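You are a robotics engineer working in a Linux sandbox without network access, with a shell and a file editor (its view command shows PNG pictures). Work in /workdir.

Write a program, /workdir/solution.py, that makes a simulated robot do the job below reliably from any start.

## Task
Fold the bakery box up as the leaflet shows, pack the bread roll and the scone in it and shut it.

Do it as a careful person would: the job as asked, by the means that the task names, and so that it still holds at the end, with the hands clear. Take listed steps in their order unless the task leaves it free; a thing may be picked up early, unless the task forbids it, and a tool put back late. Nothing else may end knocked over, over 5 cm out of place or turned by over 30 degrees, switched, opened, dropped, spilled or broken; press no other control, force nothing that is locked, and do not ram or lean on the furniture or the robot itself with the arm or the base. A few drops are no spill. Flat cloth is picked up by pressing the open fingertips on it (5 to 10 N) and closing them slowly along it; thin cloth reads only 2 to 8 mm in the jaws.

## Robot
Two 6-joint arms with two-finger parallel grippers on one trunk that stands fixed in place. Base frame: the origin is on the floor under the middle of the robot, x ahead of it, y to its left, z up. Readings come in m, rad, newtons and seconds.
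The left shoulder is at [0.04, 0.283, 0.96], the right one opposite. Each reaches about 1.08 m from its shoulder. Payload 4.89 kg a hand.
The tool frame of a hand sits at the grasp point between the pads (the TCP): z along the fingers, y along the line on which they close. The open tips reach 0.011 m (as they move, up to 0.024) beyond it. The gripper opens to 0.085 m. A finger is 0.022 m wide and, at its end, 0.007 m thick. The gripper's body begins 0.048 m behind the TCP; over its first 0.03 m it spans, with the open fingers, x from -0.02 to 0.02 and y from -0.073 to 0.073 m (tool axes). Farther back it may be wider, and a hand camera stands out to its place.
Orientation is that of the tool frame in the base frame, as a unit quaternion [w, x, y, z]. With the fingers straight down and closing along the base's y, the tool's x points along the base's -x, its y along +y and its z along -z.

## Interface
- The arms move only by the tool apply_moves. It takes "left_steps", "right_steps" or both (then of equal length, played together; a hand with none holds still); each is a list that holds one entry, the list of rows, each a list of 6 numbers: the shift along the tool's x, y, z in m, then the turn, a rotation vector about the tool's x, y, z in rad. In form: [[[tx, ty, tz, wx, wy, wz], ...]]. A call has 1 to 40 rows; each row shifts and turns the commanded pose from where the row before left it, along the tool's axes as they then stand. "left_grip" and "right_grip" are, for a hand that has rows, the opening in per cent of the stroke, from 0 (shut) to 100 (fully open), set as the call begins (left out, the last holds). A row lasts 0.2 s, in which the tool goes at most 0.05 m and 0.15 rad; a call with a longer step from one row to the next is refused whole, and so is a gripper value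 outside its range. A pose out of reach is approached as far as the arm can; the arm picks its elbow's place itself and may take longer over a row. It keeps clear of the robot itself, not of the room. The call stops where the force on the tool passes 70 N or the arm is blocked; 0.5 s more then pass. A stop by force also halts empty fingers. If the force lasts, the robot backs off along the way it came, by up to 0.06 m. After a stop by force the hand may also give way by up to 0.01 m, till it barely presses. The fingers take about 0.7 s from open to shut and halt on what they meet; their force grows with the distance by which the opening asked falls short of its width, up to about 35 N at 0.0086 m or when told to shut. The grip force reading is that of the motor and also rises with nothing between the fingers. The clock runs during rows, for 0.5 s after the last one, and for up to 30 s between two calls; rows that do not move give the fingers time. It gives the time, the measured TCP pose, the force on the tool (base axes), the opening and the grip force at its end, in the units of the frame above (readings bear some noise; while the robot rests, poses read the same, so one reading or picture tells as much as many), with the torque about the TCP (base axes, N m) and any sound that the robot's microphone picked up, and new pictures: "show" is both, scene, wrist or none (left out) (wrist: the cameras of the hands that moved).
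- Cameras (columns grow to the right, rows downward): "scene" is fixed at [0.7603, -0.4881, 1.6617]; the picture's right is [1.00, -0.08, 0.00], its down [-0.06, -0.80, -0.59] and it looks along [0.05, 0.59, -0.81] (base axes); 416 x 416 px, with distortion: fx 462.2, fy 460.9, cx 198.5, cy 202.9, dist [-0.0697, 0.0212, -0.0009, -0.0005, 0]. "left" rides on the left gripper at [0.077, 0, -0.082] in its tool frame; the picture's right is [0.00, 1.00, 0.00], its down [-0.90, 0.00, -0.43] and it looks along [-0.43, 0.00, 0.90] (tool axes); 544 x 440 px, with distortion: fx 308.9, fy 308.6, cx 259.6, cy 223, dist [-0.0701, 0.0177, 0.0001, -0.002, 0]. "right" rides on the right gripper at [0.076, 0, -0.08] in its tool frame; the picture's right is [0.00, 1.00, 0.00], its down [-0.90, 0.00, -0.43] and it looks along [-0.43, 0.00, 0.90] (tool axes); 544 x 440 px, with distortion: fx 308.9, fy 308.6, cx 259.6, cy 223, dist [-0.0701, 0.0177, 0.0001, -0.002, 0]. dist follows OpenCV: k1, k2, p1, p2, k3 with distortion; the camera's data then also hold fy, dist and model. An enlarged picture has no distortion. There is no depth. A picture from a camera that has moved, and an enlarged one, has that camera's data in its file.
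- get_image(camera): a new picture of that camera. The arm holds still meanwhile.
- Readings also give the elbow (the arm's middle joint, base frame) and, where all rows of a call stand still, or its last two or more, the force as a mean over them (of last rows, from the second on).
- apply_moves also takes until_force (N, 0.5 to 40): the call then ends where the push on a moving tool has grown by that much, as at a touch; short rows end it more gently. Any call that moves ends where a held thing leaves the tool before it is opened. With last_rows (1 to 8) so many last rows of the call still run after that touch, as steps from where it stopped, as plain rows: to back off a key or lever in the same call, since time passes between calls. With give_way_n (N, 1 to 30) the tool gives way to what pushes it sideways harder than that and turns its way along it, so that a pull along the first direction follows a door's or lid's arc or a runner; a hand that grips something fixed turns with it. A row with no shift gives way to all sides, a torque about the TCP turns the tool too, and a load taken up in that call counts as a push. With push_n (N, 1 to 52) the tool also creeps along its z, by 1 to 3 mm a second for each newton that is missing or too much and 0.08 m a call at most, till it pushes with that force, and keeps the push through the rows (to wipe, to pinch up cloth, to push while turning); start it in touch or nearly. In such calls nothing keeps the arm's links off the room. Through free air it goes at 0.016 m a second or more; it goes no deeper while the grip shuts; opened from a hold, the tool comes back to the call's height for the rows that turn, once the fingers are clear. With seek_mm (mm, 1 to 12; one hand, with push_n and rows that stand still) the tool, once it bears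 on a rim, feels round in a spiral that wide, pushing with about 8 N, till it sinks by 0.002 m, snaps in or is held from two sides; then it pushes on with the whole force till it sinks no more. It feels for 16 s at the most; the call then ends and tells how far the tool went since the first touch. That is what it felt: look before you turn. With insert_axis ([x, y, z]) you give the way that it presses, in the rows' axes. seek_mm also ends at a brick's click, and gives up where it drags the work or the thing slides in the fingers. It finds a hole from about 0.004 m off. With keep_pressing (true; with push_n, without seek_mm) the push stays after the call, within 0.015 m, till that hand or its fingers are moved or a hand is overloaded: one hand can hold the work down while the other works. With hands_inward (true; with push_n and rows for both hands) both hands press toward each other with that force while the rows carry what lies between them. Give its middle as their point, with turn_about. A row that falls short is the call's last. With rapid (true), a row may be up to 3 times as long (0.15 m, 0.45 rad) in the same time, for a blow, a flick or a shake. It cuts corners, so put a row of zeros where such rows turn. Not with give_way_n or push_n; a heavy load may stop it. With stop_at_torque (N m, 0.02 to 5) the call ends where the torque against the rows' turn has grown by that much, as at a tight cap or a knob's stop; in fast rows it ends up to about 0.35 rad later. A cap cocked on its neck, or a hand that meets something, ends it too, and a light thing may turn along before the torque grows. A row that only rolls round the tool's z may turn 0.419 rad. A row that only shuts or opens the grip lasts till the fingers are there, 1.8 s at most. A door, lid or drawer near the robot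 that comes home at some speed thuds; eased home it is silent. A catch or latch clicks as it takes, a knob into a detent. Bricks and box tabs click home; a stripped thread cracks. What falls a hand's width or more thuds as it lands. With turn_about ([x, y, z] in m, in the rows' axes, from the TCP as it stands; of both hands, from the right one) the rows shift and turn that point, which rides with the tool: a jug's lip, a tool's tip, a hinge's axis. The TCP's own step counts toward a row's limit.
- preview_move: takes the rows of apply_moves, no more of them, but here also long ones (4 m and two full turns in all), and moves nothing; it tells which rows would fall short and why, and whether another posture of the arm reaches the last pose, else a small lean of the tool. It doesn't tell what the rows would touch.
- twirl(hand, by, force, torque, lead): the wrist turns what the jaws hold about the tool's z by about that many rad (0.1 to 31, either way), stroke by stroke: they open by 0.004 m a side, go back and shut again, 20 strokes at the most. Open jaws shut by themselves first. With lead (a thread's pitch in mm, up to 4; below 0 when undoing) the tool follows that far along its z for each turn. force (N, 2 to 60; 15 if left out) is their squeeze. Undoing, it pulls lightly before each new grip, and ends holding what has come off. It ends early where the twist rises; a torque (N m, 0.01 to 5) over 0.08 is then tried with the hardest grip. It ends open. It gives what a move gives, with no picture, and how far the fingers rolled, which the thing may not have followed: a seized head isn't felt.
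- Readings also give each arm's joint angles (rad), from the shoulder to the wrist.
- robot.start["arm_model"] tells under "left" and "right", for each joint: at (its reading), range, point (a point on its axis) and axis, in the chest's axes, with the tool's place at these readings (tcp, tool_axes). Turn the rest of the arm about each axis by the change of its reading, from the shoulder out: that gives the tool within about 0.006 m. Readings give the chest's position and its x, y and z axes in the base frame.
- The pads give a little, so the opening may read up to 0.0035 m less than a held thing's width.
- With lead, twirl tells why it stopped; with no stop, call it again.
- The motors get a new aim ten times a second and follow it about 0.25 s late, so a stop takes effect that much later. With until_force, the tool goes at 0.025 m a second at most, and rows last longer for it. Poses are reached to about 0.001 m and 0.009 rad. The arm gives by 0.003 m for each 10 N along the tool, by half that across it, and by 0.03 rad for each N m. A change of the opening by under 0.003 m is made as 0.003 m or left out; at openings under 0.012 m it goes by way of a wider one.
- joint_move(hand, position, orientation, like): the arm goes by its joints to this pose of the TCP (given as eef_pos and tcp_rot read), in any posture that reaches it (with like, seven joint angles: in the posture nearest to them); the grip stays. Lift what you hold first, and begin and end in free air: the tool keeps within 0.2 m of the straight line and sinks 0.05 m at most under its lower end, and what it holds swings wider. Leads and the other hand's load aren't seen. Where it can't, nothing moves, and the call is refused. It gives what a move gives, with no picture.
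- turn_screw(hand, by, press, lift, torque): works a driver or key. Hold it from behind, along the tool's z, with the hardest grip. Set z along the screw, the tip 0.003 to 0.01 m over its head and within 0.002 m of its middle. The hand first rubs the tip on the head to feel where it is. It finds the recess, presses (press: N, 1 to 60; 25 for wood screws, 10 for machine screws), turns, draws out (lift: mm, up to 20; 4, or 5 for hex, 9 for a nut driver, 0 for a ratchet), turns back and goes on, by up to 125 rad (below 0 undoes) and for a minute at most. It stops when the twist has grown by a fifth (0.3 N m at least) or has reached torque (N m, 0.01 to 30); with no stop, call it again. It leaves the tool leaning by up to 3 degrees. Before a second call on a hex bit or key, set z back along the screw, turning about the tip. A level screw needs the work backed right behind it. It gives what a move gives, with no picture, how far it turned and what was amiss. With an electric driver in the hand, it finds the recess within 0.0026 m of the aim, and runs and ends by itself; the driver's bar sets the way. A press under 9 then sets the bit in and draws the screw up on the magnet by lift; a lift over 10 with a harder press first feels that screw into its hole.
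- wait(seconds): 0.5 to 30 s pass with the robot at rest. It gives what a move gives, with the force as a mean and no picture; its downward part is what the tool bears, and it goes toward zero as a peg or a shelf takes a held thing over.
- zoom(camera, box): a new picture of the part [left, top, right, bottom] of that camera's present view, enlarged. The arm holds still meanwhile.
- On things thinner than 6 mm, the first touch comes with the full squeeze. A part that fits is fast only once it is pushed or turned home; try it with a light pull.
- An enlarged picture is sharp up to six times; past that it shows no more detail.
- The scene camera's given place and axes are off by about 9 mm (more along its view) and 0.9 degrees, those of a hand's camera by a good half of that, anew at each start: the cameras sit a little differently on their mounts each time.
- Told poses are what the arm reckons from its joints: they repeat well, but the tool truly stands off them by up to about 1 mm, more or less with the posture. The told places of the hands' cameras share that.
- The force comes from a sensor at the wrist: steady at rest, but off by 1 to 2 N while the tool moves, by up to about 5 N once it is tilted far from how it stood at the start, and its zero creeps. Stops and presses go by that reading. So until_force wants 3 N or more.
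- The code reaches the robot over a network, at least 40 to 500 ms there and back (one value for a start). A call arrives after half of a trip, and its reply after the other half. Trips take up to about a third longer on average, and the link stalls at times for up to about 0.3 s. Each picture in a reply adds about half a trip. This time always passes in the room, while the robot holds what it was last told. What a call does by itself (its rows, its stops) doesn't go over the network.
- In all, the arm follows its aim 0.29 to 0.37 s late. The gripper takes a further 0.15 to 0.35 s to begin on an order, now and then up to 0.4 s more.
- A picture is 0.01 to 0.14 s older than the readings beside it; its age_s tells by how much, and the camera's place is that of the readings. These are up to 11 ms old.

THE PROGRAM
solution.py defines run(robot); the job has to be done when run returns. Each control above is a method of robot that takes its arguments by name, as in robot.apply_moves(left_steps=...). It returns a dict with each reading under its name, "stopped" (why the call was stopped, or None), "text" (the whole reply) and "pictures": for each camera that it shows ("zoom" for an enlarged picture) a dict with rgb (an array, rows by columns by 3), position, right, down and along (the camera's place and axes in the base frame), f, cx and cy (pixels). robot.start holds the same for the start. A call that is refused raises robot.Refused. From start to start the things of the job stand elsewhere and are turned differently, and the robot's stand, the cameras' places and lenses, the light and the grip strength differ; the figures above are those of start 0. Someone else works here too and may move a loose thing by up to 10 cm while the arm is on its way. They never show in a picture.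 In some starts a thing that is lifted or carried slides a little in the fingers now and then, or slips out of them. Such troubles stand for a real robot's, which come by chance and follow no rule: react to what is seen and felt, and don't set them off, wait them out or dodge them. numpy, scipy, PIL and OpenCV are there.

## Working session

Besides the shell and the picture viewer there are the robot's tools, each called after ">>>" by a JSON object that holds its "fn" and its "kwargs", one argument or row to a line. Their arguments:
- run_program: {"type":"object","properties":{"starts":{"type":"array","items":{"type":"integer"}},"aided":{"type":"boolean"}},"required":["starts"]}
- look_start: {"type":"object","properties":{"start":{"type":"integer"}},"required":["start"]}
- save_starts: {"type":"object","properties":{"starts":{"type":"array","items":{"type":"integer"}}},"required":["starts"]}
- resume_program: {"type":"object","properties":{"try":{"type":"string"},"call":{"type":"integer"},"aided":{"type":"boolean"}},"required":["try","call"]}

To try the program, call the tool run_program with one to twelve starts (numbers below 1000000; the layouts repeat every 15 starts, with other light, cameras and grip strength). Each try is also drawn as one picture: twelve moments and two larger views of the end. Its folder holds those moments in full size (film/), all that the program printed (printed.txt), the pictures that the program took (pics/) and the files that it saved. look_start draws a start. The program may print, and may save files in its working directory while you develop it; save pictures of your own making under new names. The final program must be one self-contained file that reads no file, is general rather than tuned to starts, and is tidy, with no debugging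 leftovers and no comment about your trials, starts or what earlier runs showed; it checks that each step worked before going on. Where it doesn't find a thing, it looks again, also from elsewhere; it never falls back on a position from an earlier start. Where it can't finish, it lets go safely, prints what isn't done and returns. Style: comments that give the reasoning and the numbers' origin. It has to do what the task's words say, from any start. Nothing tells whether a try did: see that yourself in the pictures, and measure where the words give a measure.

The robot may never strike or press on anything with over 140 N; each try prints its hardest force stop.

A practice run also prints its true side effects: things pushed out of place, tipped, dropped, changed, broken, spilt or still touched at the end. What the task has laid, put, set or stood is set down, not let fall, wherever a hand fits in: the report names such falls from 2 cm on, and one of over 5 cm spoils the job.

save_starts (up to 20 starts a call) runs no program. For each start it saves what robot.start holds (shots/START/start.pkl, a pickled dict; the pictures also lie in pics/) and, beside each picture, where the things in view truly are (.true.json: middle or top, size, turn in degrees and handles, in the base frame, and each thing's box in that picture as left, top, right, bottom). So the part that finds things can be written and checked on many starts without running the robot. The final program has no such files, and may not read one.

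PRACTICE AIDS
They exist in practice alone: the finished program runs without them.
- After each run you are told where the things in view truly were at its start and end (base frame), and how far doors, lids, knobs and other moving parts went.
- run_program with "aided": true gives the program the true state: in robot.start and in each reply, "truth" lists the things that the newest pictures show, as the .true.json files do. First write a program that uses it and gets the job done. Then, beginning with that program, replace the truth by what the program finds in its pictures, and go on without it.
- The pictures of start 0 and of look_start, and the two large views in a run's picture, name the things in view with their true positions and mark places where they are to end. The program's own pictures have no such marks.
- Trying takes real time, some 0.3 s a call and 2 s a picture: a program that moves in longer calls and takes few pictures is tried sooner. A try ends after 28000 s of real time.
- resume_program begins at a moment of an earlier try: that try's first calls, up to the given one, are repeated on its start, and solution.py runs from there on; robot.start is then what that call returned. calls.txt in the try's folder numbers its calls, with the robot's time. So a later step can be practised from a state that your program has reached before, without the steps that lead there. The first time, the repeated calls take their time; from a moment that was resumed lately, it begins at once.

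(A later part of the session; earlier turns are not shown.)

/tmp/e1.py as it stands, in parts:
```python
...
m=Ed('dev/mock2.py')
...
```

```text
truly, parts that move: bakery box left front ear turns from 90 (shut) to 0 (open) degrees: -0 at the start, -12.8 to 155.5 on the way, 89.4 at the end; bakery box front wall turns from 90 (shut) to 0 (open) degrees: 0 at the start, 0 to 144 on the way, 89.1 at the end; bakery box left outer wall turns from 90 (shut) to 0 (open) degrees: -0 at the start, -0 to 90.4 on the way, 89.5 at the end; bakery box left wall top turns from 90 (shut) to 0 (open) degrees: -0 at the start, -0 to 102.1 on the way, 88.2 at the end; bakery box left inner wall turns from 90 (shut) to 0 (open) degrees: -0 at the start, -0 to 105.7 on the way, 91 at the end; bakery box right front ear turns from 90 (shut) to 0 (open) degrees: -0 at the start, -12.8 to 154.2 on the way, 89.4 at the end; bakery box right inner wall turns from 90 (shut) to 0 (open) degrees: -0 at the start, -0 to 105.4 on the way, 87.6 at the end; bakery box left back ear turns from 90 (shut) to 0 (open) degrees: 0 at the start, -21.7 to 146.4 on the way, 89.5 at the end
The box is folded, packed and shut.

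start 173: the program ran to its end; ended at 1058 s after 423 calls; force stops 0; side effects: none; picture: runs/058_start173/film.png
truly, at the start (base frame, m): bakery box middle [0.736, -0.023, 0.741], turned -139.0 degrees; bread roll middle [0.893, -0.325, 0.768], turned -109.0 degrees; bakery box inside top [0.739, -0.026, 0.742], turned -139.0 degrees; scone middle [0.861, -0.415, 0.768], turned -109.0 degrees; bakery box right front ear middle [0.61, -0.032, 0.741], turned to -0.0 degrees (shut 90.0, open 0.0); bakery box front wall middle [0.684, 0.035, 0.741], turned to 0.0 degrees (shut 90.0, open 0.0); bakery box right outer wall middle [0.655, -0.094, 0.741], turned to -0.0 degrees (shut 90.0, open 0.0); bakery box right wall top middle [0.633, -0.114, 0.741], turned to -0.0 degrees (shut 90.0, open 0.0); bakery box left front ear middle [0.761, 0.101, 0.741], turned to -0.0 degrees (shut 90.0, open 0.0); bakery box right inner wall middle [0.612, -0.133, 0.741], turned to -0.0 degrees (shut 90.0, open 0.0); bakery box right back ear middle [0.711, -0.146, 0.741], turned to 0.0 degrees (shut 90.0, open 0.0); bakery box left outer wall middle [0.817, 0.049, 0.741], turned to -0.0 degrees (shut 90.0, open 0.0); bakery box right lid wing middle [0.77, -0.201, 0.741], turned to 0.0 degrees (shut 90.0, open 0.0); bakery box back wall middle [0.788, -0.081, 0.741], turned to -0.0 degrees (shut 90.0, open 0.0); bakery box left wall top middle [0.839, 0.068, 0.741], turned to -0.0 degrees (shut 90.0, open 0.0); bakery box left inner wall middle [0.86, 0.087, 0.741], turned to -0.0 degrees (shut 90.0, open 0.0)
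truly, at the end (base frame, m): bakery box middle [0.684, -0.035, 0.741], turned -89.0 degrees; bread roll middle [0.697, -0.003, 0.76], turned -112.0 degrees; bakery box inside top [0.688, -0.035, 0.742], turned -89.0 degrees; scone middle [0.678, -0.062, 0.76], turned -89.0 degrees; bakery box left wall top middle [0.682, 0.044, 0.795], turned to 89.4 degrees (shut 90.0, open 0.0); bakery box right wall top middle [0.685, -0.113, 0.795], turned to 90.2 degrees (shut 90.0, open 0.0); bakery box left front ear middle [0.653, 0.044, 0.767], turned to 89.4 degrees (shut 90.0, open 0.0); bakery box right front ear middle [0.655, -0.114, 0.767], turned to 89.4 degrees (shut 90.0, open 0.0); bakery box left outer wall middle [0.682, 0.046, 0.768], turned to 89.5 degrees (shut 90.0, open 0.0); bakery box left inner wall middle [0.682, 0.041, 0.769], turned to 89.8 degrees (shut 90.0, open 0.0); bakery box right outer wall middle [0.685, -0.116, 0.768], turned to 89.5 degrees (shut 90.0, open 0.0); bakery box left lid wing middle [0.682, 0.036, 0.774], turned to 94.7 degrees (shut 90.0, open 0.0); bakery box right lid wing middle [0.684, -0.107, 0.774], turned to 91.9 degrees (shut 90.0, open 0.0); bakery box right inner wall middle [0.685, -0.111, 0.769], turned to 89.0 degrees (shut 90.0, open 0.0); bakery box tuck flap middle [0.634, -0.035, 0.769], turned to 89.4 degrees (shut 90.0, open 0.0); bakery box front wall middle [0.632, -0.035, 0.768], turned to 89.1 degrees (shut 90.0, open 0.0)
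truly, parts that move: bakery box right front ear turns from 90 (shut) to 0 (open) degrees: -0 at the start, -17.6 to 153.4 on the way, 89.4 at the end; bakery box front wall turns from 90 (shut) to 0 (open) degrees: 0 at the start, -0.4 to 145.5 on the way, 89.1 at the end; bakery box right outer wall turns from 90 (shut) to 0 (open) degrees: -0 at the start, -0 to 90.5 on the way, 89.5 at the end; bakery box right wall top turns from 90 (shut) to 0 (open) degrees: -0 at the start, -0 to 103.8 on the way, 90.2 at the end; bakery box left front ear turns from 90 (shut) to 0 (open) degrees: -0 at the start, -17.6 to 152.5 on the way, 89.4 at the end; bakery box right inner wall turns from 90 (shut) to 0 (open) degrees: -0 at the start, -0 to 94.6 on the way, 89 at the end; bakery box right back ear turns from 90 (shut) to 0 (open) degrees: 0 at the start, -14.4 to 150.7 on the way, 89.5 at the end; bakery box left outer wall turns from 90 (shut) to 0 (open) degrees: -0 at the start, -0 to 90.3 on the way, 89.5 at the end
The box is folded, packed and shut.

start 174: the program ran to its end; ended at 1037 s after 408 calls; force stops 0; side effects: none; picture: runs/058_start174/film.png
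truly, at the start (base frame, m): bakery box middle [0.795, -0.09, 0.741], turned -74.0 degrees; bread roll middle [0.902, -0.337, 0.768], turned -68.0 degrees; bakery box inside top [0.799, -0.089, 0.742], turned -74.0 degrees; scone middle [0.937, -0.426, 0.768], turned -68.0 degrees; bakery box left front ear middle [0.694, -0.015, 0.741], turned to -0.0 degrees (shut 90.0, open 0.0); bakery box left inner wall middle [0.749, 0.069, 0.741], turned to -0.0 degrees (shut 90.0, open 0.0); bakery box left wall top middle [0.757, 0.042, 0.741], turned to -0.0 degrees (shut 90.0, open 0.0); bakery box left outer wall middle [0.765, 0.014, 0.741], turned to -0.0 degrees (shut 90.0, open 0.0); bakery box front wall middle [0.721, -0.112, 0.741], turned to 0.0 degrees (shut 90.0, open 0.0); bakery box left back ear middle [0.84, 0.028, 0.741], turned to 0.0 degrees (shut 90.0, open 0.0); bakery box right front ear middle [0.75, -0.208, 0.741], turned to -0.0 degrees (shut 90.0, open 0.0)
truly, at the end (base frame, m): bakery box middle [0.73, -0.064, 0.741], turned -90.0 degrees; bread roll middle [0.747, -0.031, 0.76], turned -78.0 degrees; bakery box inside top [0.734, -0.064, 0.742], turned -90.0 degrees; scone middle [0.743, -0.085, 0.76], turned -56.0 degrees; bakery box left wall top middle [0.731, 0.015, 0.795], turned to 91.5 degrees (shut 90.0, open 0.0); bakery box right wall top middle [0.73, -0.143, 0.795], turned to 88.5 degrees (shut 90.0, open 0.0); bakery box left outer wall middle [0.731, 0.017, 0.768], turned to 89.5 degrees (shut 90.0, open 0.0); bakery box right outer wall middle [0.73, -0.145, 0.768], turned to 89.5 degrees (shut 90.0, open 0.0); bakery box left lid wing middle [0.73, 0.008, 0.773], turned to 91.4 degrees (shut 90.0, open 0.0); bakery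 box left inner wall middle [0.731, 0.012, 0.769], turned to 87.8 degrees (shut 90.0, open 0.0); bakery box right inner wall middle [0.73, -0.14, 0.769], turned to 90.7 degrees (shut 90.0, open 0.0); bakery box right lid wing middle [0.729, -0.134, 0.773], turned to 96.4 degrees (shut 90.0, open 0.0); bakery box front wall middle [0.679, -0.064, 0.768], turned to 89.1 degrees (shut 90.0, open 0.0); bakery box tuck flap middle [0.681, -0.064, 0.768], turned to 88.9 degrees (shut 90.0, open 0.0); bakery box lid middle [0.73, -0.064, 0.793], turned to 90.7 degrees (shut 90.0, open 0.0)
truly, parts that move: bakery box left front ear turns from 90 (shut) to 0 (open) degrees: -0 at the start, -14.5 to 156.3 on the way, 89.4 at the end; bakery box left inner wall turns from 90 (shut) to 0 (open) degrees: -0 at the start, -0.2 to 104.8 on the way, 87.8 at the end; bakery box left wall top turns from 90 (shut) to 0 (open) degrees: -0 at the start, -0.1 to 102.3 on the way, 91.5 at the end; bakery box left outer wall turns from 90 (shut) to 0 (open) degrees: -0 at the start, -0 to 90.4 on the way, 89.5 at the end; bakery box front wall turns from 90 (shut) to 0 (open) degrees: 0 at the start, -0.3 to 144.9 on the way, 89.1 at the end; bakery box left back ear turns from 90 (shut) to 0 (open) degrees: 0 at the start, -20.9 to 147.9 on the way, 89.5 at the end; bakery box right front ear turns from 90 (shut) to 0 (open) degrees: -0 at the start, -14.5 to 153.3 on the way, 89.4 at the end; bakery box back wall turns from 90 (shut) to 0 (open) degrees: -0 at the start, -0.5 to 146.6 on the way, 91.3 at the end
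The box is folded, packed and shut.

start 175: the program ran to its end; ended at 1009 s after 413 calls; force stops 0; side effects: none; picture: runs/058_start175/film.png
truly, at the start (base frame, m): bakery box middle [0.539, 0.015, 0.741], turned -83.0 degrees; bread roll middle [0.648, -0.312, 0.768], turned 1.0 degrees; bakery box inside top [0.543, 0.016, 0.742], turned -83.0 degrees; scone middle [0.744, -0.31, 0.768], turned 1.0 degrees; bakery box left outer wall middle [0.527, 0.123, 0.741], turned to -0.0 degrees (shut 90.0, open 0.0); bakery box left wall top middle [0.524, 0.152, 0.741], turned to -0.0 degrees (shut 90.0, open 0.0); bakery box left back ear middle [0.604, 0.124, 0.741], turned to 0.0 degrees (shut 90.0, open 0.0); bakery box left inner wall middle [0.52, 0.18, 0.741], turned to -0.0 degrees (shut 90.0, open 0.0); bakery box left front ear middle [0.452, 0.107, 0.741], turned to -0.0 degrees (shut 90.0, open 0.0); bakery box back wall middle [0.617, 0.024, 0.741], turned to -0.0 degrees (shut 90.0, open 0.0); bakery box front wall middle [0.462, 0.007, 0.741], turned to 0.0 degrees (shut 90.0, open 0.0); bakery box left lid wing middle [0.684, 0.125, 0.741], turned to 0.0 degrees (shut 90.0, open 0.0); cooling board middle [0.696, -0.311, 0.745], turned -89.0 degrees; bakery box lid middle [0.693, 0.033, 0.741], turned to -0.0 degrees (shut 90.0, open 0.0); bakery box right back ear middle [0.627, -0.076, 0.741], turned to 0.0 degrees (shut 90.0, open 0.0); bakery box right outer wall middle [0.552, -0.092, 0.741], turned to -0.0 degrees (shut 90.0, open 0.0)
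truly, at the end (base frame, m): bakery box middle [0.479, 0.014, 0.741], turned -92.0 degrees; bread roll middle [0.498, 0.04, 0.76], turned 6.0 degrees; bakery box inside top [0.483, 0.013, 0.742], turned -92.0 degrees; scone middle [0.468, -0.019, 0.76], turned 26.0 degrees; bakery box left wall top middle [0.482, 0.092, 0.795], turned to 91.5 degrees (shut 90.0, open 0.0); bakery box right wall top middle [0.476, -0.065, 0.795], turned to 89.6 degrees (shut 90.0, open 0.0); bakery box left front ear middle [0.452, 0.093, 0.767], turned to 89.4 degrees (shut 90.0, open 0.0); bakery box left outer wall middle [0.482, 0.095, 0.768], turned to 89.5 degrees (shut 90.0, open 0.0); bakery box right outer wall middle [0.476, -0.067, 0.768], turned to 89.5 degrees (shut 90.0, open 0.0); bakery box right front ear middle [0.447, -0.064, 0.767], turned to 89.4 degrees (shut 90.0, open 0.0); bakery box left inner wall middle [0.482, 0.089, 0.769], turned to 87.8 degrees (shut 90.0, open 0.0); bakery box right inner wall middle [0.476, -0.062, 0.769], turned to 89.6 degrees (shut 90.0, open 0.0); bakery box right lid wing middle [0.476, -0.058, 0.773], turned to 92.2 degrees (shut 90.0, open 0.0); bakery box left lid wing middle [0.481, 0.084, 0.773], turned to 96.0 degrees (shut 90.0, open 0.0); cooling board middle [0.696, -0.311, 0.745], turned -89.0 degrees; bakery box lid middle [0.479, 0.014, 0.793], turned to 91.0 degrees (shut 90.0, open 0.0)
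truly, parts that move: bakery box left outer wall turns from 90 (shut) to 0 (open) degrees: -0 at the start, -0 to 90.1 on the way, 89.5 at the end; bakery box left wall top turns from 90 (shut) to 0 (open) degrees: -0 at the start, -0 to 96.8 on the way, 91.5 at the end; bakery box left back ear turns from 90 (shut) to 0 (open) degrees: 0 at the start, -13.6 to 146.9 on the way, 89.5 at the end; bakery box left inner wall turns from 90 (shut) to 0 (open) degrees: -0 at the start, -0 to 106.8 on the way, 87.8 at the end; bakery box left front ear turns from 90 (shut) to 0 (open) degrees: -0 at the start, -14.9 to 156.5 on the way, 89.4 at the end; bakery box back wall turns from 90 (shut) to 0 (open) degrees: -0 at the start, -1.4 to 144.4 on the way, 91.3 at the end; bakery box front wall turns from 90 (shut) to 0 (open) degrees: 0 at the start, 0 to 145.1 on the way, 89.1 at the end; bakery box left lid wing turns from 90 (shut) to 0 (open) degrees: 0 at the start, 0 to 162.4 on the way, 96 at the end
The box is folded, packed and shut.

start 176: the program ran to its end; ended at 1037 s after 426 calls; force stops 0; side effects: none; picture: runs/058_start176/film.png
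truly, at the start (base frame, m): bakery box middle [0.594, -0.034, 0.741], turned -137.0 degrees; bread roll middle [0.596, -0.325, 0.768], turned -38.0 degrees; bakery box inside top [0.597, -0.036, 0.742], turned -137.0 degrees; scone middle [0.672, -0.384, 0.768], turned -38.0 degrees; cooling board middle [0.634, -0.355, 0.745], turned -128.0 degrees; bakery box right inner wall middle [0.472, -0.146, 0.741], turned to -0.0 degrees (shut 90.0, open 0.0); bakery box right wall top middle [0.493, -0.127, 0.741], turned to -0.0 degrees (shut 90.0, open 0.0); bakery box right back ear middle [0.572, -0.158, 0.741], turned to 0.0 degrees (shut 90.0, open 0.0); bakery box front wall middle [0.541, 0.024, 0.741], turned to 0.0 degrees (shut 90.0, open 0.0); bakery box right lid wing middle [0.632, -0.211, 0.741], turned to 0.0 degrees (shut 90.0, open 0.0); bakery box left front ear middle [0.616, 0.091, 0.741], turned to -0.0 degrees (shut 90.0, open 0.0); bakery box right outer wall middle [0.514, -0.107, 0.741], turned to -0.0 degrees (shut 90.0, open 0.0); bakery box left outer wall middle [0.673, 0.04, 0.741], turned to -0.0 degrees (shut 90.0, open 0.0); bakery box left wall top middle [0.695, 0.059, 0.741], turned to -0.0 degrees (shut 90.0, open 0.0); bakery box right front ear middle [0.468, -0.045, 0.741], turned to -0.0 degrees (shut 90.0, open 0.0); bakery box left inner wall middle [0.716, 0.079, 0.741], turned to -0.0 degrees (shut 90.0, open 0.0)
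truly, at the end (base frame, m): bakery box middle [0.481, -0.003, 0.741], turned -90.0 degrees; bread roll middle [0.501, 0.028, 0.76], turned -47.0 degrees; bakery box inside top [0.485, -0.003, 0.742], turned -90.0 degrees; scone middle [0.481, -0.034, 0.76], turned 31.0 degrees; cooling board middle [0.634, -0.355, 0.745], turned -128.0 degrees; bakery box left wall top middle [0.481, 0.076, 0.795], turned to 92.3 degrees (shut 90.0, open 0.0); bakery box right wall top middle [0.481, -0.082, 0.795], turned to 88.7 degrees (shut 90.0, open 0.0); bakery box left outer wall middle [0.481, 0.078, 0.768], turned to 89.5 degrees (shut 90.0, open 0.0); bakery box left front ear middle [0.452, 0.076, 0.767], turned to 89.4 degrees (shut 90.0, open 0.0); bakery box right outer wall middle [0.481, -0.084, 0.768], turned to 89.5 degrees (shut 90.0, open 0.0); bakery box right front ear middle [0.452, -0.081, 0.767], turned to 89.4 degrees (shut 90.0, open 0.0); bakery box left inner wall middle [0.481, 0.073, 0.769], turned to 86.9 degrees (shut 90.0, open 0.0); bakery box left lid wing middle [0.481, 0.068, 0.773], turned to 95.1 degrees (shut 90.0, open 0.0); bakery box right inner wall middle [0.481, -0.079, 0.769], turned to 90.5 degrees (shut 90.0, open 0.0); bakery box right lid wing middle [0.48, -0.074, 0.773], turned to 92.7 degrees (shut 90.0, open 0.0); bakery box lid middle [0.481, -0.003, 0.793], turned to 90.9 degrees (shut 90.0, open 0.0)
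truly, parts that move: bakery box right inner wall turns from 90 (shut) to 0 (open) degrees: -0 at the start, -0 to 105.2 on the way, 90.5 at the end; bakery box right wall top turns from 90 (shut) to 0 (open) degrees: -0 at the start, -0 to 103.7 on the way, 88.7 at the end; bakery box right back ear turns from 90 (shut) to 0 (open) degrees: 0 at the start, -19.3 to 148.4 on the way, 89.5 at the end; bakery box front wall turns from 90 (shut) to 0 (open) degrees: 0 at the start, -0.1 to 145 on the way, 89.2 at the end; bakery box right lid wing turns from 90 (shut) to 0 (open) degrees: 0 at the start, 0 to 157.9 on the way, 92.7 at the end; bakery box left front ear turns from 90 (shut) to 0 (open) degrees: -0 at the start, -14.6 to 153.9 on the way, 89.4 at the end; bakery box right outer wall turns from 90 (shut) to 0 (open) degrees: -0 at the start, -0 to 90.5 on the way, 89.5 at the end; bakery box left outer wall turns from 90 (shut) to 0 (open) degrees: -0 at the start, -0 to 90.5 on the way, 89.5 at the end
The box is folded, packed and shut.

start 177: the program ran to its end; ended at 1033 s after 407 calls; force stops 0; side effects: none; picture: runs/058_start177/film.png
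truly, at the start (base frame, m): bakery box middle [0.569, -0.028, 0.741], turned -72.0 degrees; bread roll middle [0.693, -0.409, 0.768], turned 99.0 degrees; bakery box inside top [0.573, -0.027, 0.742], turned -72.0 degrees; scone middle [0.679, -0.315, 0.768], turned 99.0 degrees; bakery box back wall middle [0.643, -0.004, 0.741], turned to -0.0 degrees (shut 90.0, open 0.0); bakery box lid middle [0.716, 0.02, 0.741], turned to -0.0 degrees (shut 90.0, open 0.0); bakery box left back ear middle [0.61, 0.091, 0.741], turned to 0.0 degrees (shut 90.0, open 0.0); bakery box left lid wing middle [0.688, 0.109, 0.741], turned to 0.0 degrees (shut 90.0, open 0.0); bakery box tuck flap middle [0.786, 0.044, 0.741], turned to -0.0 degrees (shut 90.0, open 0.0); bakery box left outer wall middle [0.535, 0.074, 0.741], turned to -0.0 degrees (shut 90.0, open 0.0); bakery box right lid wing middle [0.746, -0.067, 0.741], turned to 0.0 degrees (shut 90.0, open 0.0); bakery box right back ear middle [0.673, -0.1, 0.741], turned to 0.0 degrees (shut 90.0, open 0.0); bakery box left wall top middle [0.526, 0.102, 0.741], turned to -0.0 degrees (shut 90.0, open 0.0); bakery box left inner wall middle [0.517, 0.129, 0.741], turned to -0.0 degrees (shut 90.0, open 0.0); bakery box right outer wall middle [0.603, -0.131, 0.741], turned to -0.0 degrees (shut 90.0, open 0.0); bakery box front wall middle [0.495, -0.053, 0.741], turned to 0.0 degrees (shut 90.0, open 0.0)
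truly, at the end (base frame, m): bakery box middle [0.485, 0.0, 0.741], turned -88.0 degrees; bread roll middle [0.484, -0.031, 0.76], turned 174.0 degrees; bakery box inside top [0.489, 0.0, 0.742], turned -88.0 degrees; scone middle [0.496, 0.029, 0.76], turned 108.0 degrees; bakery box right wall top middle [0.488, -0.079, 0.795], turned to 90.6 degrees (shut 90.0, open 0.0); bakery box left wall top middle [0.483, 0.079, 0.795], turned to 91.5 degrees (shut 90.0, open 0.0); bakery box right front ear middle [0.458, -0.08, 0.767], turned to 89.4 degrees (shut 90.0, open 0.0); bakery box right outer wall middle [0.488, -0.081, 0.768], turned to 89.5 degrees (shut 90.0, open 0.0); bakery box left outer wall middle [0.483, 0.081, 0.768], turned to 89.5 degrees (shut 90.0, open 0.0); bakery box left front ear middle [0.454, 0.078, 0.767], turned to 89.4 degrees (shut 90.0, open 0.0); bakery box right inner wall middle [0.487, -0.076, 0.769], turned to 88.6 degrees (shut 90.0, open 0.0); bakery box right lid wing middle [0.487, -0.072, 0.773], turned to 91.4 degrees (shut 90.0, open 0.0); cooling board middle [0.686, -0.362, 0.745], turned 9.0 degrees; bakery box left inner wall middle [0.483, 0.076, 0.769], turned to 87.7 degrees (shut 90.0, open 0.0); bakery box left lid wing middle [0.483, 0.071, 0.773], turned to 94.0 degrees (shut 90.0, open 0.0); bakery box lid middle [0.485, 0.0, 0.793], turned to 90.9 degrees (shut 90.0, open 0.0)
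truly, parts that move: bakery box back wall turns from 90 (shut) to 0 (open) degrees: -0 at the start, -0.5 to 145.8 on the way, 91.3 at the end; bakery box lid turns from 90 (shut) to 0 (open) degrees: -0 at the start, -35 to 90.9 on the way, 90.9 at the end; bakery box left back ear turns from 90 (shut) to 0 (open) degrees: 0 at the start, -18.6 to 148.2 on the way, 89.5 at the end; bakery box left lid wing turns from 90 (shut) to 0 (open) degrees: 0 at the start, 0 to 159.6 on the way, 94 at the end; bakery box tuck flap turns from 90 (shut) to 0 (open) degrees: -0 at the start, -0 to 122.7 on the way, 88.6 at the end; bakery box left outer wall turns from 90 (shut) to 0 (open) degrees: -0 at the start, -0 to 90.5 on the way, 89.5 at the end; bakery box right lid wing turns from 90 (shut) to 0 (open) degrees: 0 at the start, 0 to 155.6 on the way, 91.4 at the end; bakery box right back ear turns from 90 (shut) to 0 (open) degrees: 0 at the start, -18.6 to 150.6 on the way, 89.5 at the end
The box is folded, packed and shut.

start 179: the program ran to its end; ended at 995 s after 423 calls; force stops 0; side effects: none; picture: runs/058_start179/film.png
truly, at the start (base frame, m): bakery box middle [0.537, 0.013, 0.741], turned -83.0 degrees; bread roll middle [0.679, -0.282, 0.768], turned -90.0 degrees; bakery box inside top [0.541, 0.014, 0.742], turned -83.0 degrees; scone middle [0.679, -0.378, 0.768], turned -90.0 degrees; cooling board middle [0.679, -0.33, 0.745], turned -180.0 degrees; bakery box right inner wall middle [0.557, -0.152, 0.741], turned to -0.0 degrees (shut 90.0, open 0.0); bakery box right wall top middle [0.554, -0.123, 0.741], turned to -0.0 degrees (shut 90.0, open 0.0); bakery box right outer wall middle [0.55, -0.094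, 0.741], turned to -0.0 degrees (shut 90.0, open 0.0); bakery box right front ear middle [0.474, -0.096, 0.741], turned to -0.0 degrees (shut 90.0, open 0.0); bakery box left outer wall middle [0.524, 0.12, 0.741], turned to -0.0 degrees (shut 90.0, open 0.0); bakery box left back ear middle [0.601, 0.122, 0.741], turned to 0.0 degrees (shut 90.0, open 0.0); bakery box left wall top middle [0.521, 0.149, 0.741], turned to -0.0 degrees (shut 90.0, open 0.0); bakery box left inner wall middle [0.517, 0.178, 0.741], turned to -0.0 degrees (shut 90.0, open 0.0); bakery box right back ear middle [0.625, -0.078, 0.741], turned to 0.0 degrees (shut 90.0, open 0.0); bakery box left front ear middle [0.45, 0.104, 0.741], turned to -0.0 degrees (shut 90.0, open 0.0); bakery box back wall middle [0.615, 0.022, 0.741], turned to -0.0 degrees (shut 90.0, open 0.0)
truly, at the end (base frame, m): bakery box middle [0.471, 0.005, 0.741], turned -91.0 degrees; bread roll middle [0.491, 0.041, 0.76], turned -85.0 degrees; bakery box inside top [0.475, 0.005, 0.742], turned -91.0 degrees; scone middle [0.49, -0.02, 0.76], turned -68.0 degrees; bakery box left wall top middle [0.473, 0.083, 0.795], turned to 89.8 degrees (shut 90.0, open 0.0); bakery box right wall top middle [0.47, -0.074, 0.795], turned to 89.4 degrees (shut 90.0, open 0.0); cooling board middle [0.679, -0.33, 0.745], turned -180.0 degrees; bakery box left outer wall middle [0.473, 0.086, 0.768], turned to 89.5 degrees (shut 90.0, open 0.0); bakery box right outer wall middle [0.469, -0.076, 0.768], turned to 89.5 degrees (shut 90.0, open 0.0); bakery box left front ear middle [0.444, 0.084, 0.767], turned to 89.4 degrees (shut 90.0, open 0.0); bakery box right front ear middle [0.44, -0.073, 0.767], turned to 89.4 degrees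 (shut 90.0, open 0.0); bakery box left inner wall middle [0.473, 0.081, 0.769], turned to 89.4 degrees (shut 90.0, open 0.0); bakery box right inner wall middle [0.47, -0.071, 0.769], turned to 89.8 degrees (shut 90.0, open 0.0); bakery box left lid wing middle [0.472, 0.076, 0.773], turned to 93.3 degrees (shut 90.0, open 0.0); bakery box right lid wing middle [0.469, -0.066, 0.773], turned to 93.9 degrees (shut 90.0, open 0.0); bakery box lid middle [0.471, 0.005, 0.793], turned to 90.7 degrees (shut 90.0, open 0.0)
truly, parts that move: bakery box right inner wall turns from 90 (shut) to 0 (open) degrees: -0 at the start, -0 to 105.8 on the way, 89.8 at the end; bakery box right wall top turns from 90 (shut) to 0 (open) degrees: -0 at the start, -0 to 103.9 on the way, 89.4 at the end; bakery box right outer wall turns from 90 (shut) to 0 (open) degrees: -0 at the start, -0 to 90.5 on the way, 89.5 at the end; bakery box right front ear turns from 90 (shut) to 0 (open) degrees: -0 at the start, -18.3 to 152.6 on the way, 89.4 at the end; bakery box left outer wall turns from 90 (shut) to 0 (open) degrees: -0 at the start, -0 to 90.5 on the way, 89.5 at the end; bakery box left back ear turns from 90 (shut) to 0 (open) degrees: 0 at the start, -18.1 to 148.5 on the way, 89.5 at the end; bakery box left wall top turns from 90 (shut) to 0 (open) degrees: -0 at the start, -0 to 101.4 on the way, 89.8 at the end; bakery box left inner wall turns from 90 (shut) to 0 (open) degrees: -0 at the start, -0.2 to 94.3 on the way, 89.4 at the end
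The box is folded, packed and shut.
```

```bash
cd /workdir; ls runs/058_start166/pics | grep png | tr '\n' ' '; head -5 runs/058_start166/calls.txt | cut -c1-300; cat src/d_poses.py | sed -n '/SPOTS/,+12p' | head -80
```

```text
000_left.png 000_right.png 000_scene.png 004_left.png 010_right.png 015_left.png 020_right.png 040_right.png 046_left.png 050_left.png 054_left.png 060_right.png 064_right.png 068_right.png 083_right.png 096_right.png 130_right.png 150_left.png 185_right.png 214_left.png 262_left.png 292_right.png 303_right.png 307_right.png 310_right.png 342_right.png 346_right.png 349_right.png 386_right.png 406_left.png 426_right.png 448_right.png 473_right.png 476_right.png 495_right.png 499_right.png 523_right.png 526_right.png 545_right.png 548_right.png 572_right.png 576_right.png 594_right.png 598_right.png 621_right.png 625_right.png 643_right.png 647_right.png 670_right.png 674_right.png 692_right.png 695_right.png 715_right.png 1 1.4 s apply_moves
2 2.9 s apply_moves
3 5.0 s apply_moves
4 5.2 s get_image
5 6.6 s apply_moves
SPOTS = [(-28, 14, 0), (31, -4, 22), (-31, -4, -22), (31, 16, -22), (-31, 16, 22)]


def holding(place, height, turn, forward=0, opening=52):
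    """The jaws astride a pastry at `place`, with the tips' lowest corners at
    `height`. A leaning hand goes further over, to bring those corners to the middle."""
    R, low = rot(Z, turn) @ tilted(RIGHT, 0, forward), 11 * np.sin(forward * DEG)
    return tip((*place[:2] - low * R[:2, 0], height + low), R, opening)


def tips_height(T):
    """The `height` of such a pose."""
    return carry(T, tip_length(52) * Z)[2] - 11 * abs(T[2, 0])
             (packer, holding(SPOTS[0], 200, 0))]
    for hand in NAME:
        poses += [(hand, shift(push(hand, 'wing', 0, LID_UP, clear=14), hand * 40)),
                  (hand, back_off(push(hand, 'wing', 70, LID_UP), 70))]
    return poses
```

View /workdir/runs/058_start166/film.png

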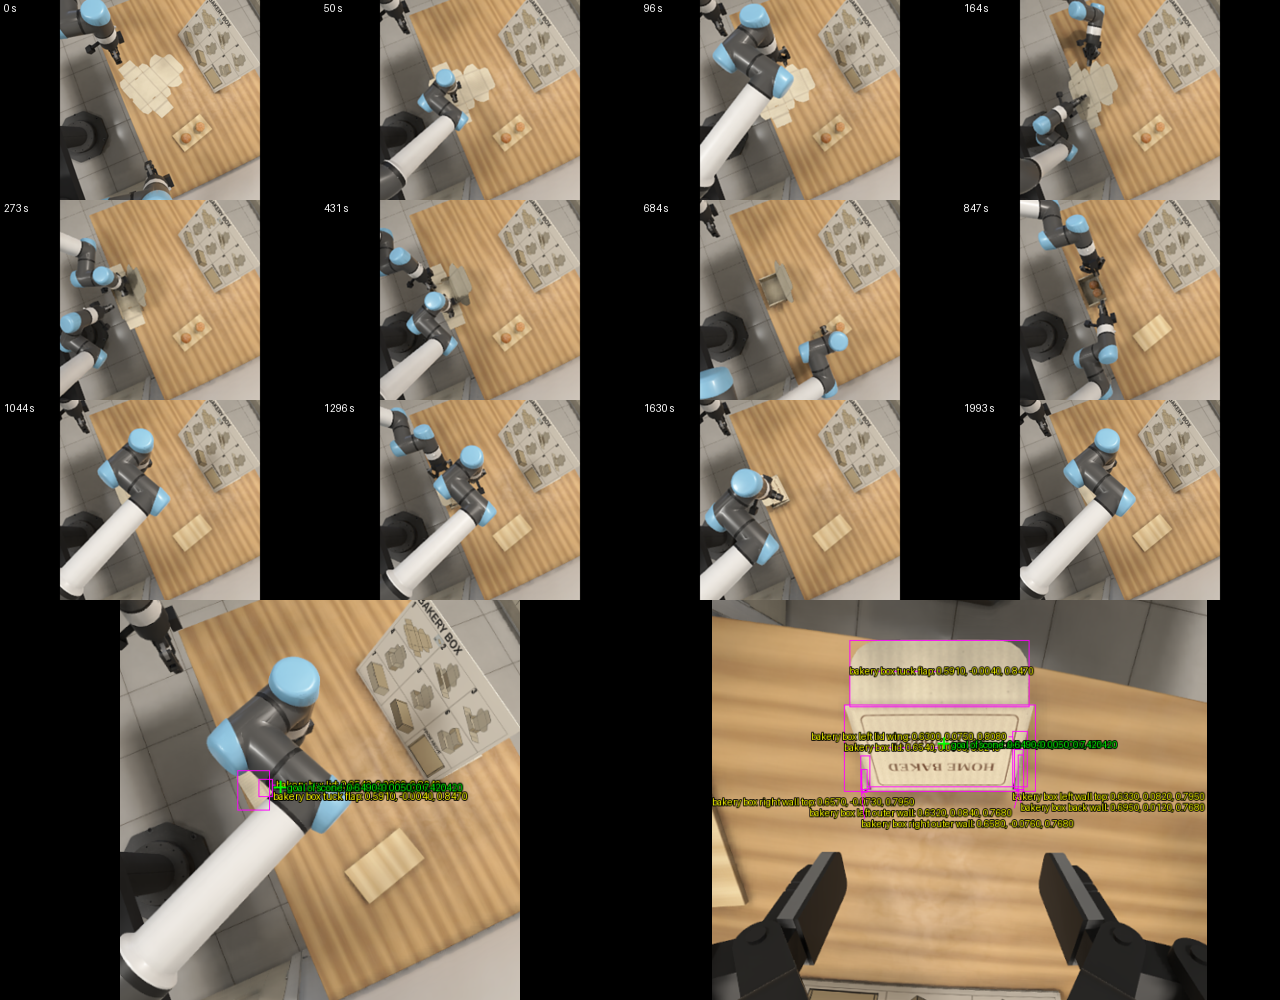

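```bash
cd /workdir && python3 - <<'E'
import cv2,numpy as np,glob
d='runs/058_start166/pics/'
fs=['342_right','386_right','406_left','426_right','448_right','473_right','476_right','495_right','499_right','523_right','545_right','594_right']
ims=[]
for f in fs:
    im=cv2.imread(d+f+'.png')[20:300,130:410]; im=cv2.resize(im,None,fx=1.6,fy=1.6,interpolation=cv2.INTER_CUBIC); cv2.putText(im,f,(5,25),0,0.8,(0,0,255),2); ims.append(im)
cv2.imwrite('pics/m.png',np.vstack([np.hstack(ims[i:i+4]) for i in range(0,12,4)]))
E
grep -n "get_image" runs/058_start166/calls.txt | tail -36 | tr '\n' ';'
```

```text
118:118 287.2 s get_image;148:148 365.1 s get_image;174:174 448.3 s get_image;218:218 572.2 s get_image;246:246 640.0 s get_image;256:256 664.3 s get_image;260:260 673.6 s get_image;263:263 676.9 s get_image;293:293 732.8 s get_image;297:297 743.9 s get_image;300:300 749.7 s get_image;335:335 812.2 s get_image;354:354 863.1 s get_image;373:373 919.4 s get_image;394:394 976.1 s get_image;417:417 1046.1 s get_image;420:420 1076.5 s get_image;438:438 1147.5 s get_image;441:441 1164.0 s get_image;464:464 1229.8 s get_image;467:467 1256.8 s get_image;485:485 1328.9 s get_image;488:488 1344.7 s get_image;511:511 1418.3 s get_image;514:514 1445.0 s get_image;532:532 1515.6 s get_image;535:535 1532.2 s get_image;558:558 1604.3 s get_image;561:561 1632.2 s get_image;579:579 1702.2 s get_image;582:582 1719.1 s get_image;605:605 1793.5 s get_image;608:608 1821.5 s get_image;626:626 1890.6 s get_image;629:629 1907.6 s get_image;648:648 1960.6 s get_image;
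```

View /workdir/pics/m.png

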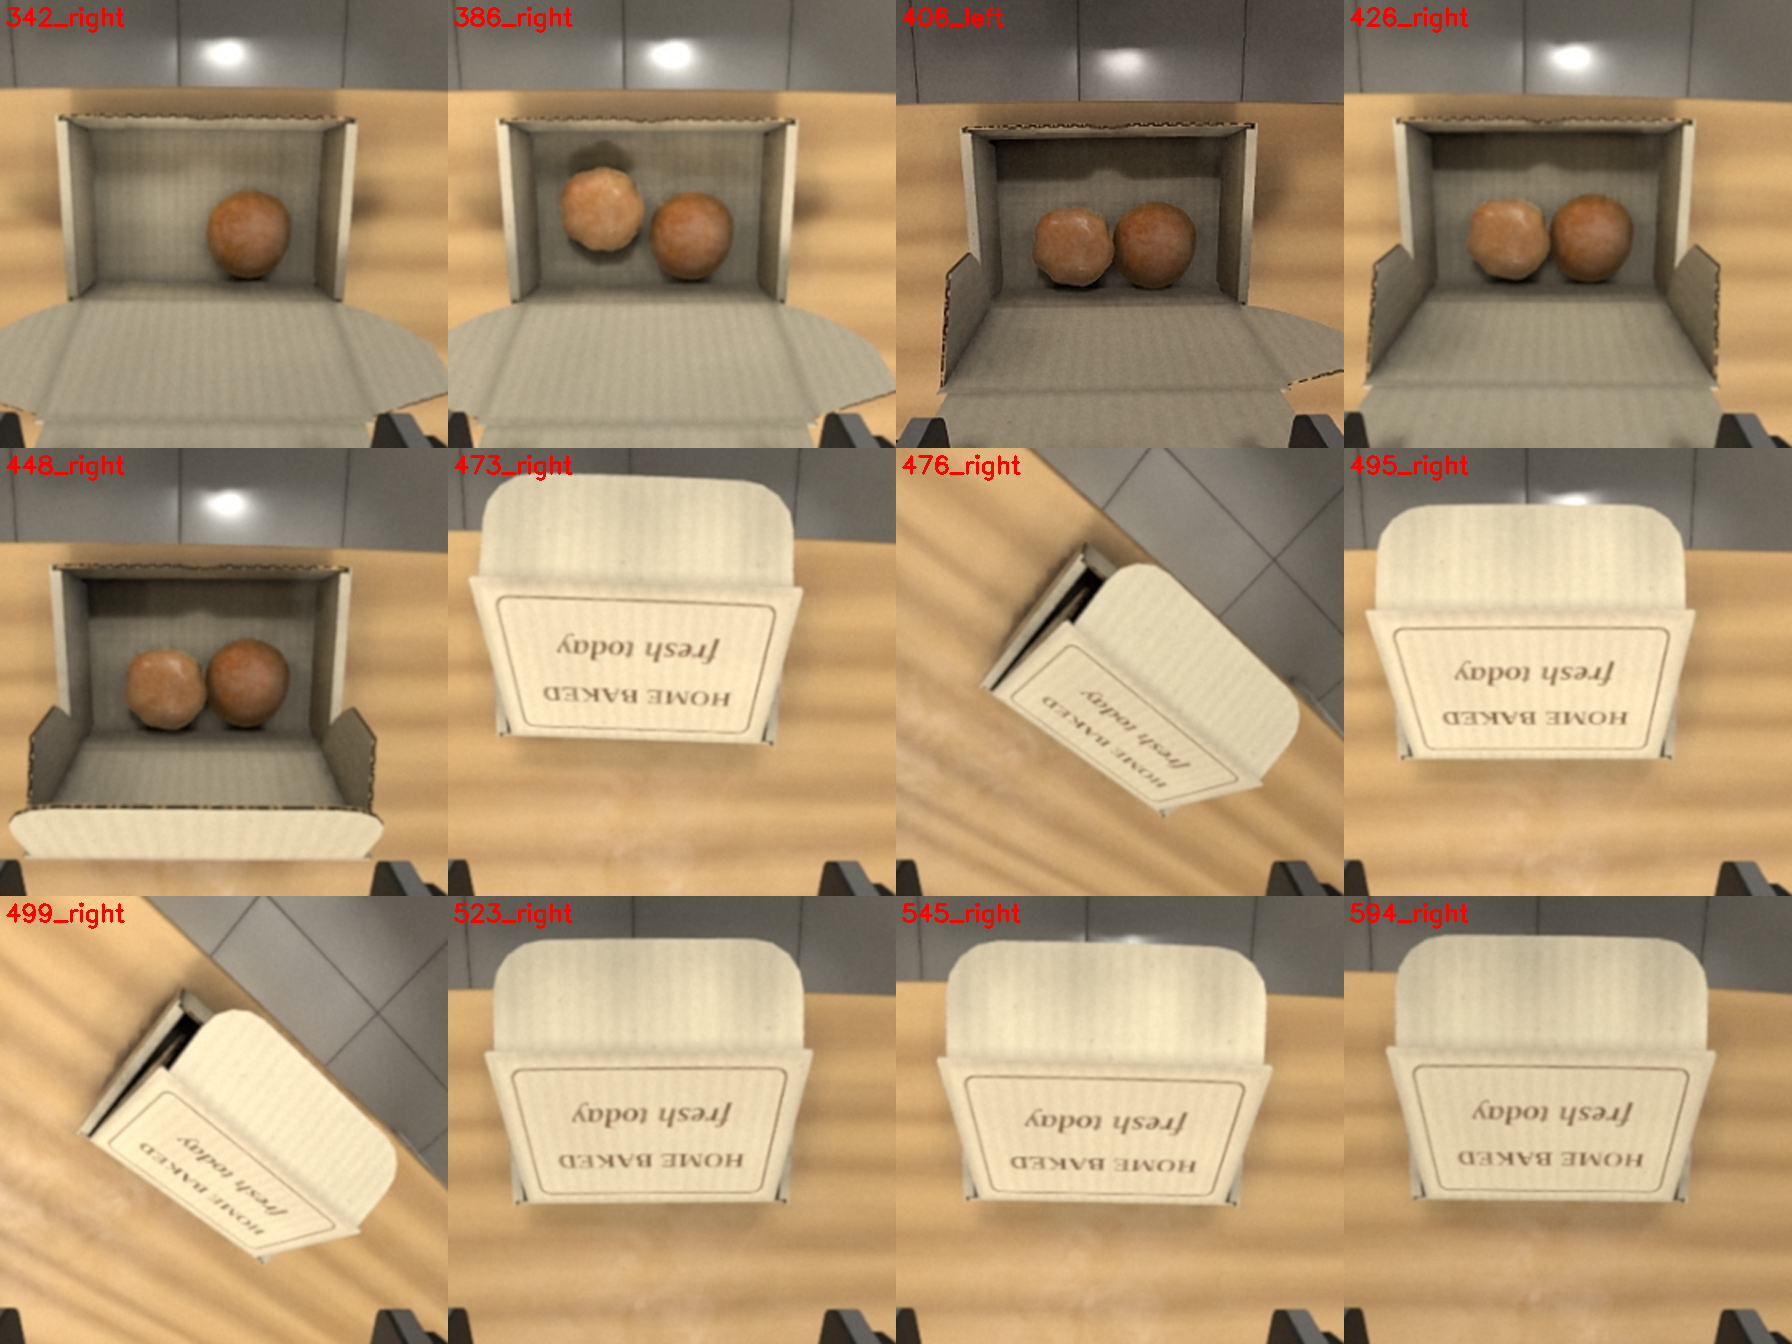

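```bash
cd /workdir && cat dev/hooks.py; cat dev/cfg.py; cat dev/over.py | head -30
```

```text
# ================================================================ DEV HOOKS
import pickle, traceback, sys, time, glob
exec(open('/workdir/dev/cfg.py').read())
EDGES={0:(45,458),4:(45,498),5:(0,500),7:(0,600),8:(0,600),9:(0,650),**{k:(0,550) for k in (1,2,3,6,13)},**{k:(0,400) for k in (10,11,12,14)}}
TN={'front wall':'front','back wall':'back','lid':'lid','tuck flap':'flap'}
for _s,_n in NAME.items():
    for _k,_t in (('front ear','front ear'),('back ear','back ear'),('outer','outer wall'),('top','wall top'),('inner','inner wall'),('wing','lid wing')): TN[_n+' '+_t]=(_k,_s)
def short(k): return {'front':'F','back':'B'}.get(k,k) if isinstance(k,str) else 'lr'[k[1]>0]+{'front ear':'fe','back ear':'be','outer':'o','top':'t','inner':'i','wing':'w'}[k[0]]
def fm(v,n=0): return ' '.join('%.*f'%(n,x) for x in v)
def fa(a,brief=True): return ' '.join('%s%.0f'%(short(k),v) for k,v in sorted(a.items(),key=lambda kv:short(kv[0])) if abs(v)>1.6 and not (brief and k[0] in('front ear','back ear','outer','top','inner') and abs(v-90)<2.5))
def fp(T): return '(%.1f %.1f %.1f y%.1f)'%(*T[:3,3],yaw_of(T))
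class Spy:
    def __init__(s,robot):
        s.Refused=robot.Refused; s.r=robot; s.start=dict(robot.start); s.truth={}; s.n=0; s.out=open('trace.txt','w'); s.job=None; s.t=robot.start['time_s']; s.take(robot.start); s.shots=[]; s.prev={}; s.cpu=time.process_time()
    def take(s,rep):
        t=rep.get('truth'); s.fresh=set()
        for th in (t['things'] if isinstance(t,dict) else t or []): s.truth[th['name']]=th; s.fresh.add(th['name'])
    def box(s):
        b=s.truth.get('bakery box'); return b and flat_pose(b['centre'][0]*1000,b['centre'][1]*1000,740,b['yaw'])
    def angles(s): return {TN[k[11:]]:v['now'] for k,v in s.truth.items() if k[11:] in TN and 'now' in v}
    def pastries(s): return {k:np.array(s.truth[k]['centre'])*1000 for k in ('bread roll','scone') if k in s.truth}
    def keep(s,states,st):
        try: states.append(pickle.loads(pickle.dumps(st))); pickle.dump(states,open('states.pkl','wb'))
        except Exception as e: s.log('  # no state',repr(e))
    def log(s,*a): print(*a,file=s.out,flush=True)
    def __getattr__(s,name):
        def call(**k):
            cpu=time.process_time()-s.cpu
            rep=getattr(s.r,name)(**k); s.n+=1; s.take(rep); s.t=rep.get('time_s',s.t); J=s.job; H=J.hands
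            f=sys._getframe(1); st=[]
            while f:
                if isinstance(f.f_locals.get('self'),Job) and f.f_code.co_name not in('<lambda>',) and f.f_lineno<HOOK_LINE: st.append('%s:%d'%(f.f_code.co_name,f.f_lineno-JOB_LINE))
                f=f.f_back
            o='%d %.0f %s %s'%(s.n,s.t,{'apply_moves':'','get_image':'PIC'}.get(name,name),'>'.join(st[::-1][-3:]))
            if 'left_eef_pos' in rep:
                H.reading=rep
                for h in NAME:
                    F=H.force(h)
                    if NAME[h]+'_steps' in k or np.linalg.norm(F)>3 or (name=='wait' and 44<H.opening(h)<61 and 'squeeze' in o): o+=' %s[%s] F[%s] w%.1f/%.1f'%('LR'[h>0],fm(carry(H.at(h),tip_length(H.opening(h))*Z)),fm(F,1),H.opening(h),H.squeeze(h))
            if s.box() is not None:
                cur={'a':fa({k:v for k,v in s.angles().items()})+''.join(' ~'+short(TN[k[11:]]) for k in s.truth if k[11:] in TN and k not in s.fresh and 'bakery box' in s.fresh and abs(s.truth[k]['now'])>1.6),'b':fp(inv(H.frame)@s.box())+('' if not s.truth['bakery box']['tilt'] else 't%s'%s.truth['bakery box']['tilt']),'p':' '.join(fm(v) +';' for v in s.pastries().values())}
                o+=' | '+' '.join(v for kk,v in cur.items() if s.prev.get(kk)!=v or kk=='a'); s.prev=cur
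                if 'bakery box' not in s.fresh: o+=' (old)'
            if rep.get('heard'): o+=' !!'+str(rep['heard'])
            if rep.get('stopped'): o+=' STOP '+rep['stopped']
            if cpu>2: o+=' cpu%.0f'%cpu
            s.log(o); s.cpu=time.process_time()
            return rep
        return call
class DevJob(Job):
    def picture(s,hand):
        S=s.hands.robot; v=super().picture(hand); f=sys._getframe(1); st=[]
        while f:
            if isinstance(f.f_locals.get('self'),Job): st.append(f.f_code.co_name)
            f=f.f_back
        S.shots.append(dict(n=S.n,hand=hand,step=s.step,stack=st,opening=s.hands.opening(hand),mount=s.mounts[hand].copy(),box=s.box.copy(),angles=dict(s.angles),edge=s.edge,tool=s.hands.measured(hand),
            true_box=S.box(),true_angles=S.angles(),pastries=S.pastries(),fresh=set(S.fresh),truth=dict(S.truth)))
        pickle.dump(S.shots,open('shots.pkl','wb'))
        return v
    def state(s):
        return dict({k:v for k,v in s.__dict__.items() if k not in('hands','edge_view')},H={k:v for k,v in s.hands.__dict__.items() if k not in('robot','reading','arm')},arms={h:a.__dict__ for h,a in s.hands.arm.items()},truth=s.hands.robot.truth,n=s.hands.robot.n)
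    def attempt(s,what,action):
        S=s.hands.robot; i=[p[0] for p in s.plan()].index(what) if what in [p[0] for p in s.plan()] else -1; shaken=action==s.take_stock
        if i>LAST: raise KeyboardInterrupt
        if what in s.seen: print('look:' if shaken else 'again:',what,'call',S.n,fa(s.angles),'| true',fa(S.angles()))
        def logged():
            try: action()
            except (Trouble,S.Refused): raise
            except Exception: S.log(traceback.format_exc()); print('BUG'); raise
        s.seen.add(what); s.step=i; S.log('=====',i,what,'(look)' if shaken else ''); ok=super().attempt(what,logged)
        S.keep(S.states,dict(t=S.t,state=s.state())); S.log('== done',i,'call',S.n,'box',fp(s.box),fa(s.angles)); return ok
exec(open('/workdir/dev/over.py').read())
def run(robot):
    S=Spy(robot); first=0
    if 'arm_model' not in S.start: S.start={**pickle.load(open('/workdir/shots/14/start.pkl','rb')),**S.start}
    J=DevJob(S); S.job=J
    J.step=0; exact=True; J.seen=set(); S.states=[]
    if robot.start['time_s']>0.5:
        FROM,SCRIPT=RESUMES[min(RESUMES,key=lambda t:abs(t-robot.start['time_s']))]
        ST=pickle.load(open(glob.glob('/workdir/runs/'+FROM.replace('/','_start'))[0]+'/states.pkl','rb'))
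        hit=[st for st in ST if st['t']<robot.start['time_s']+0.35][-1]; exact=abs(hit['t']-robot.start['time_s'])<0.35
        st=dict(hit['state']); J.hands.__dict__.update(st.pop('H')); [J.hands.arm[h].__dict__.update(d) for h,d in st.pop('arms').items()]; S.truth={**st.pop('truth'),**S.truth}; S.n=st.pop('n'); J.__dict__.update(st); print('resumed',exact)
        if 'clicked' not in st: J.clicked={h for h in NAME if J.bent(('outer',h),78)}
        if not exact:
            J.hands.told={h:J.hands.measured(h) for h in NAME}; J.hands.frame=shift(S.box(),z=J.box[2,3]-740); J.angles={k:v for k,v in S.angles().items() if abs(v)>2}
    what=''; J.seen=set()
    try:
        if robot.start['time_s']>0.5 and SCRIPT: SCRIPT(J,S)
        left=J.work()
        if left: J.retreat()
        print('LEFT %s'%left[0] if left else 'ALL DONE','t=%.0f'%S.t,fa(S.angles()))
    except KeyboardInterrupt: print('STOPPED t=%.0f'%S.t,fa(S.angles()))
    except Trouble as e:
        print('TROUBLE in',what,':',e,'t=%.0f call %d'%(S.t,S.n),fa(S.angles())); S.log(traceback.format_exc())
    except Exception as e:
        print('BUG in',what,repr(e)[:200]); S.log(traceback.format_exc())
LAST=99
RESUMES={600:('054/145',None)}
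# truth overrides for the parts of vision that aren't written yet
class DevJob(DevJob):
    def true_edge(s):
        c=s.hands.robot.box()[:3,3] if not hasattr(s,'E') else None
        if c is not None:
            best=min(range(15),key=lambda k:np.linalg.norm(LAY[k]-c[:2])); a,d=EDGES[best]; s.E=flat_pose(0,0,740,a-90)@pose(d*Y)
        return s.E
    def report(s,what):
        S=s.hands.robot
        if S.box() is None: return
        e=inv(s.true_edge())@s.edge if s.edge is not None else np.eye(4)
        e=e@pose(carry(inv(s.edge),s.box[:3,3])[0]*X) if s.edge is not None else e
        S.log('  #',what,'box err',fp(inv(S.box())@s.box),'edge err %.1f z%.1f y%.2f'%(e[1,3],e[2,3],yaw_of(e)))
    def survey(s):
        S=s.hands.robot; S.box() is None or s.true_edge(); super().survey(); s.report('survey'); S.log('  # pastries',np.round(s.pastries),'walls',s.walls)
    def calibrate(s):
        super().calibrate(); s.report('calibrate'); s.hands.robot.log('  # mounts',[(m[:3,3].round(1),(turn_between(np.eye(4),m)/DEG).round(2)) for m in s.mounts.values()])
    def locate(s,view,moved=()):
        S=s.hands.robot; ok=super().locate(view,moved); T=S.angles()
        q=borne_out(view,s.box,s.angles)
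        S.log('  # locate',ok,'q%.2f'%q,*([] if S.box() is None else ['err',fp(inv(S.box())@s.box),' '.join('%s%.0f/%.0f'%(short(k),v,T.get(k,999)) for k,v in s.angles.items() if abs(v-T.get(k,999))>3)]))
        return ok
    def pastries_in(s,view,place,reach):
        S=s.hands.robot; f=super().pastries_in(view,place,reach); P=[carry(inv(s.box),q) for q in S.pastries().values()]
        S.log('  # pastries reach',reach,'seen',[fm(p[:2]) for p in f],'true',[fm(p) for p in P]); return f
EXTRA=('straight','side','wing','shut')
import json
LAY={}
for k in range(15):
    for f in glob.glob(f'/workdir/shots/{k}/pics/*.true.json'):
```

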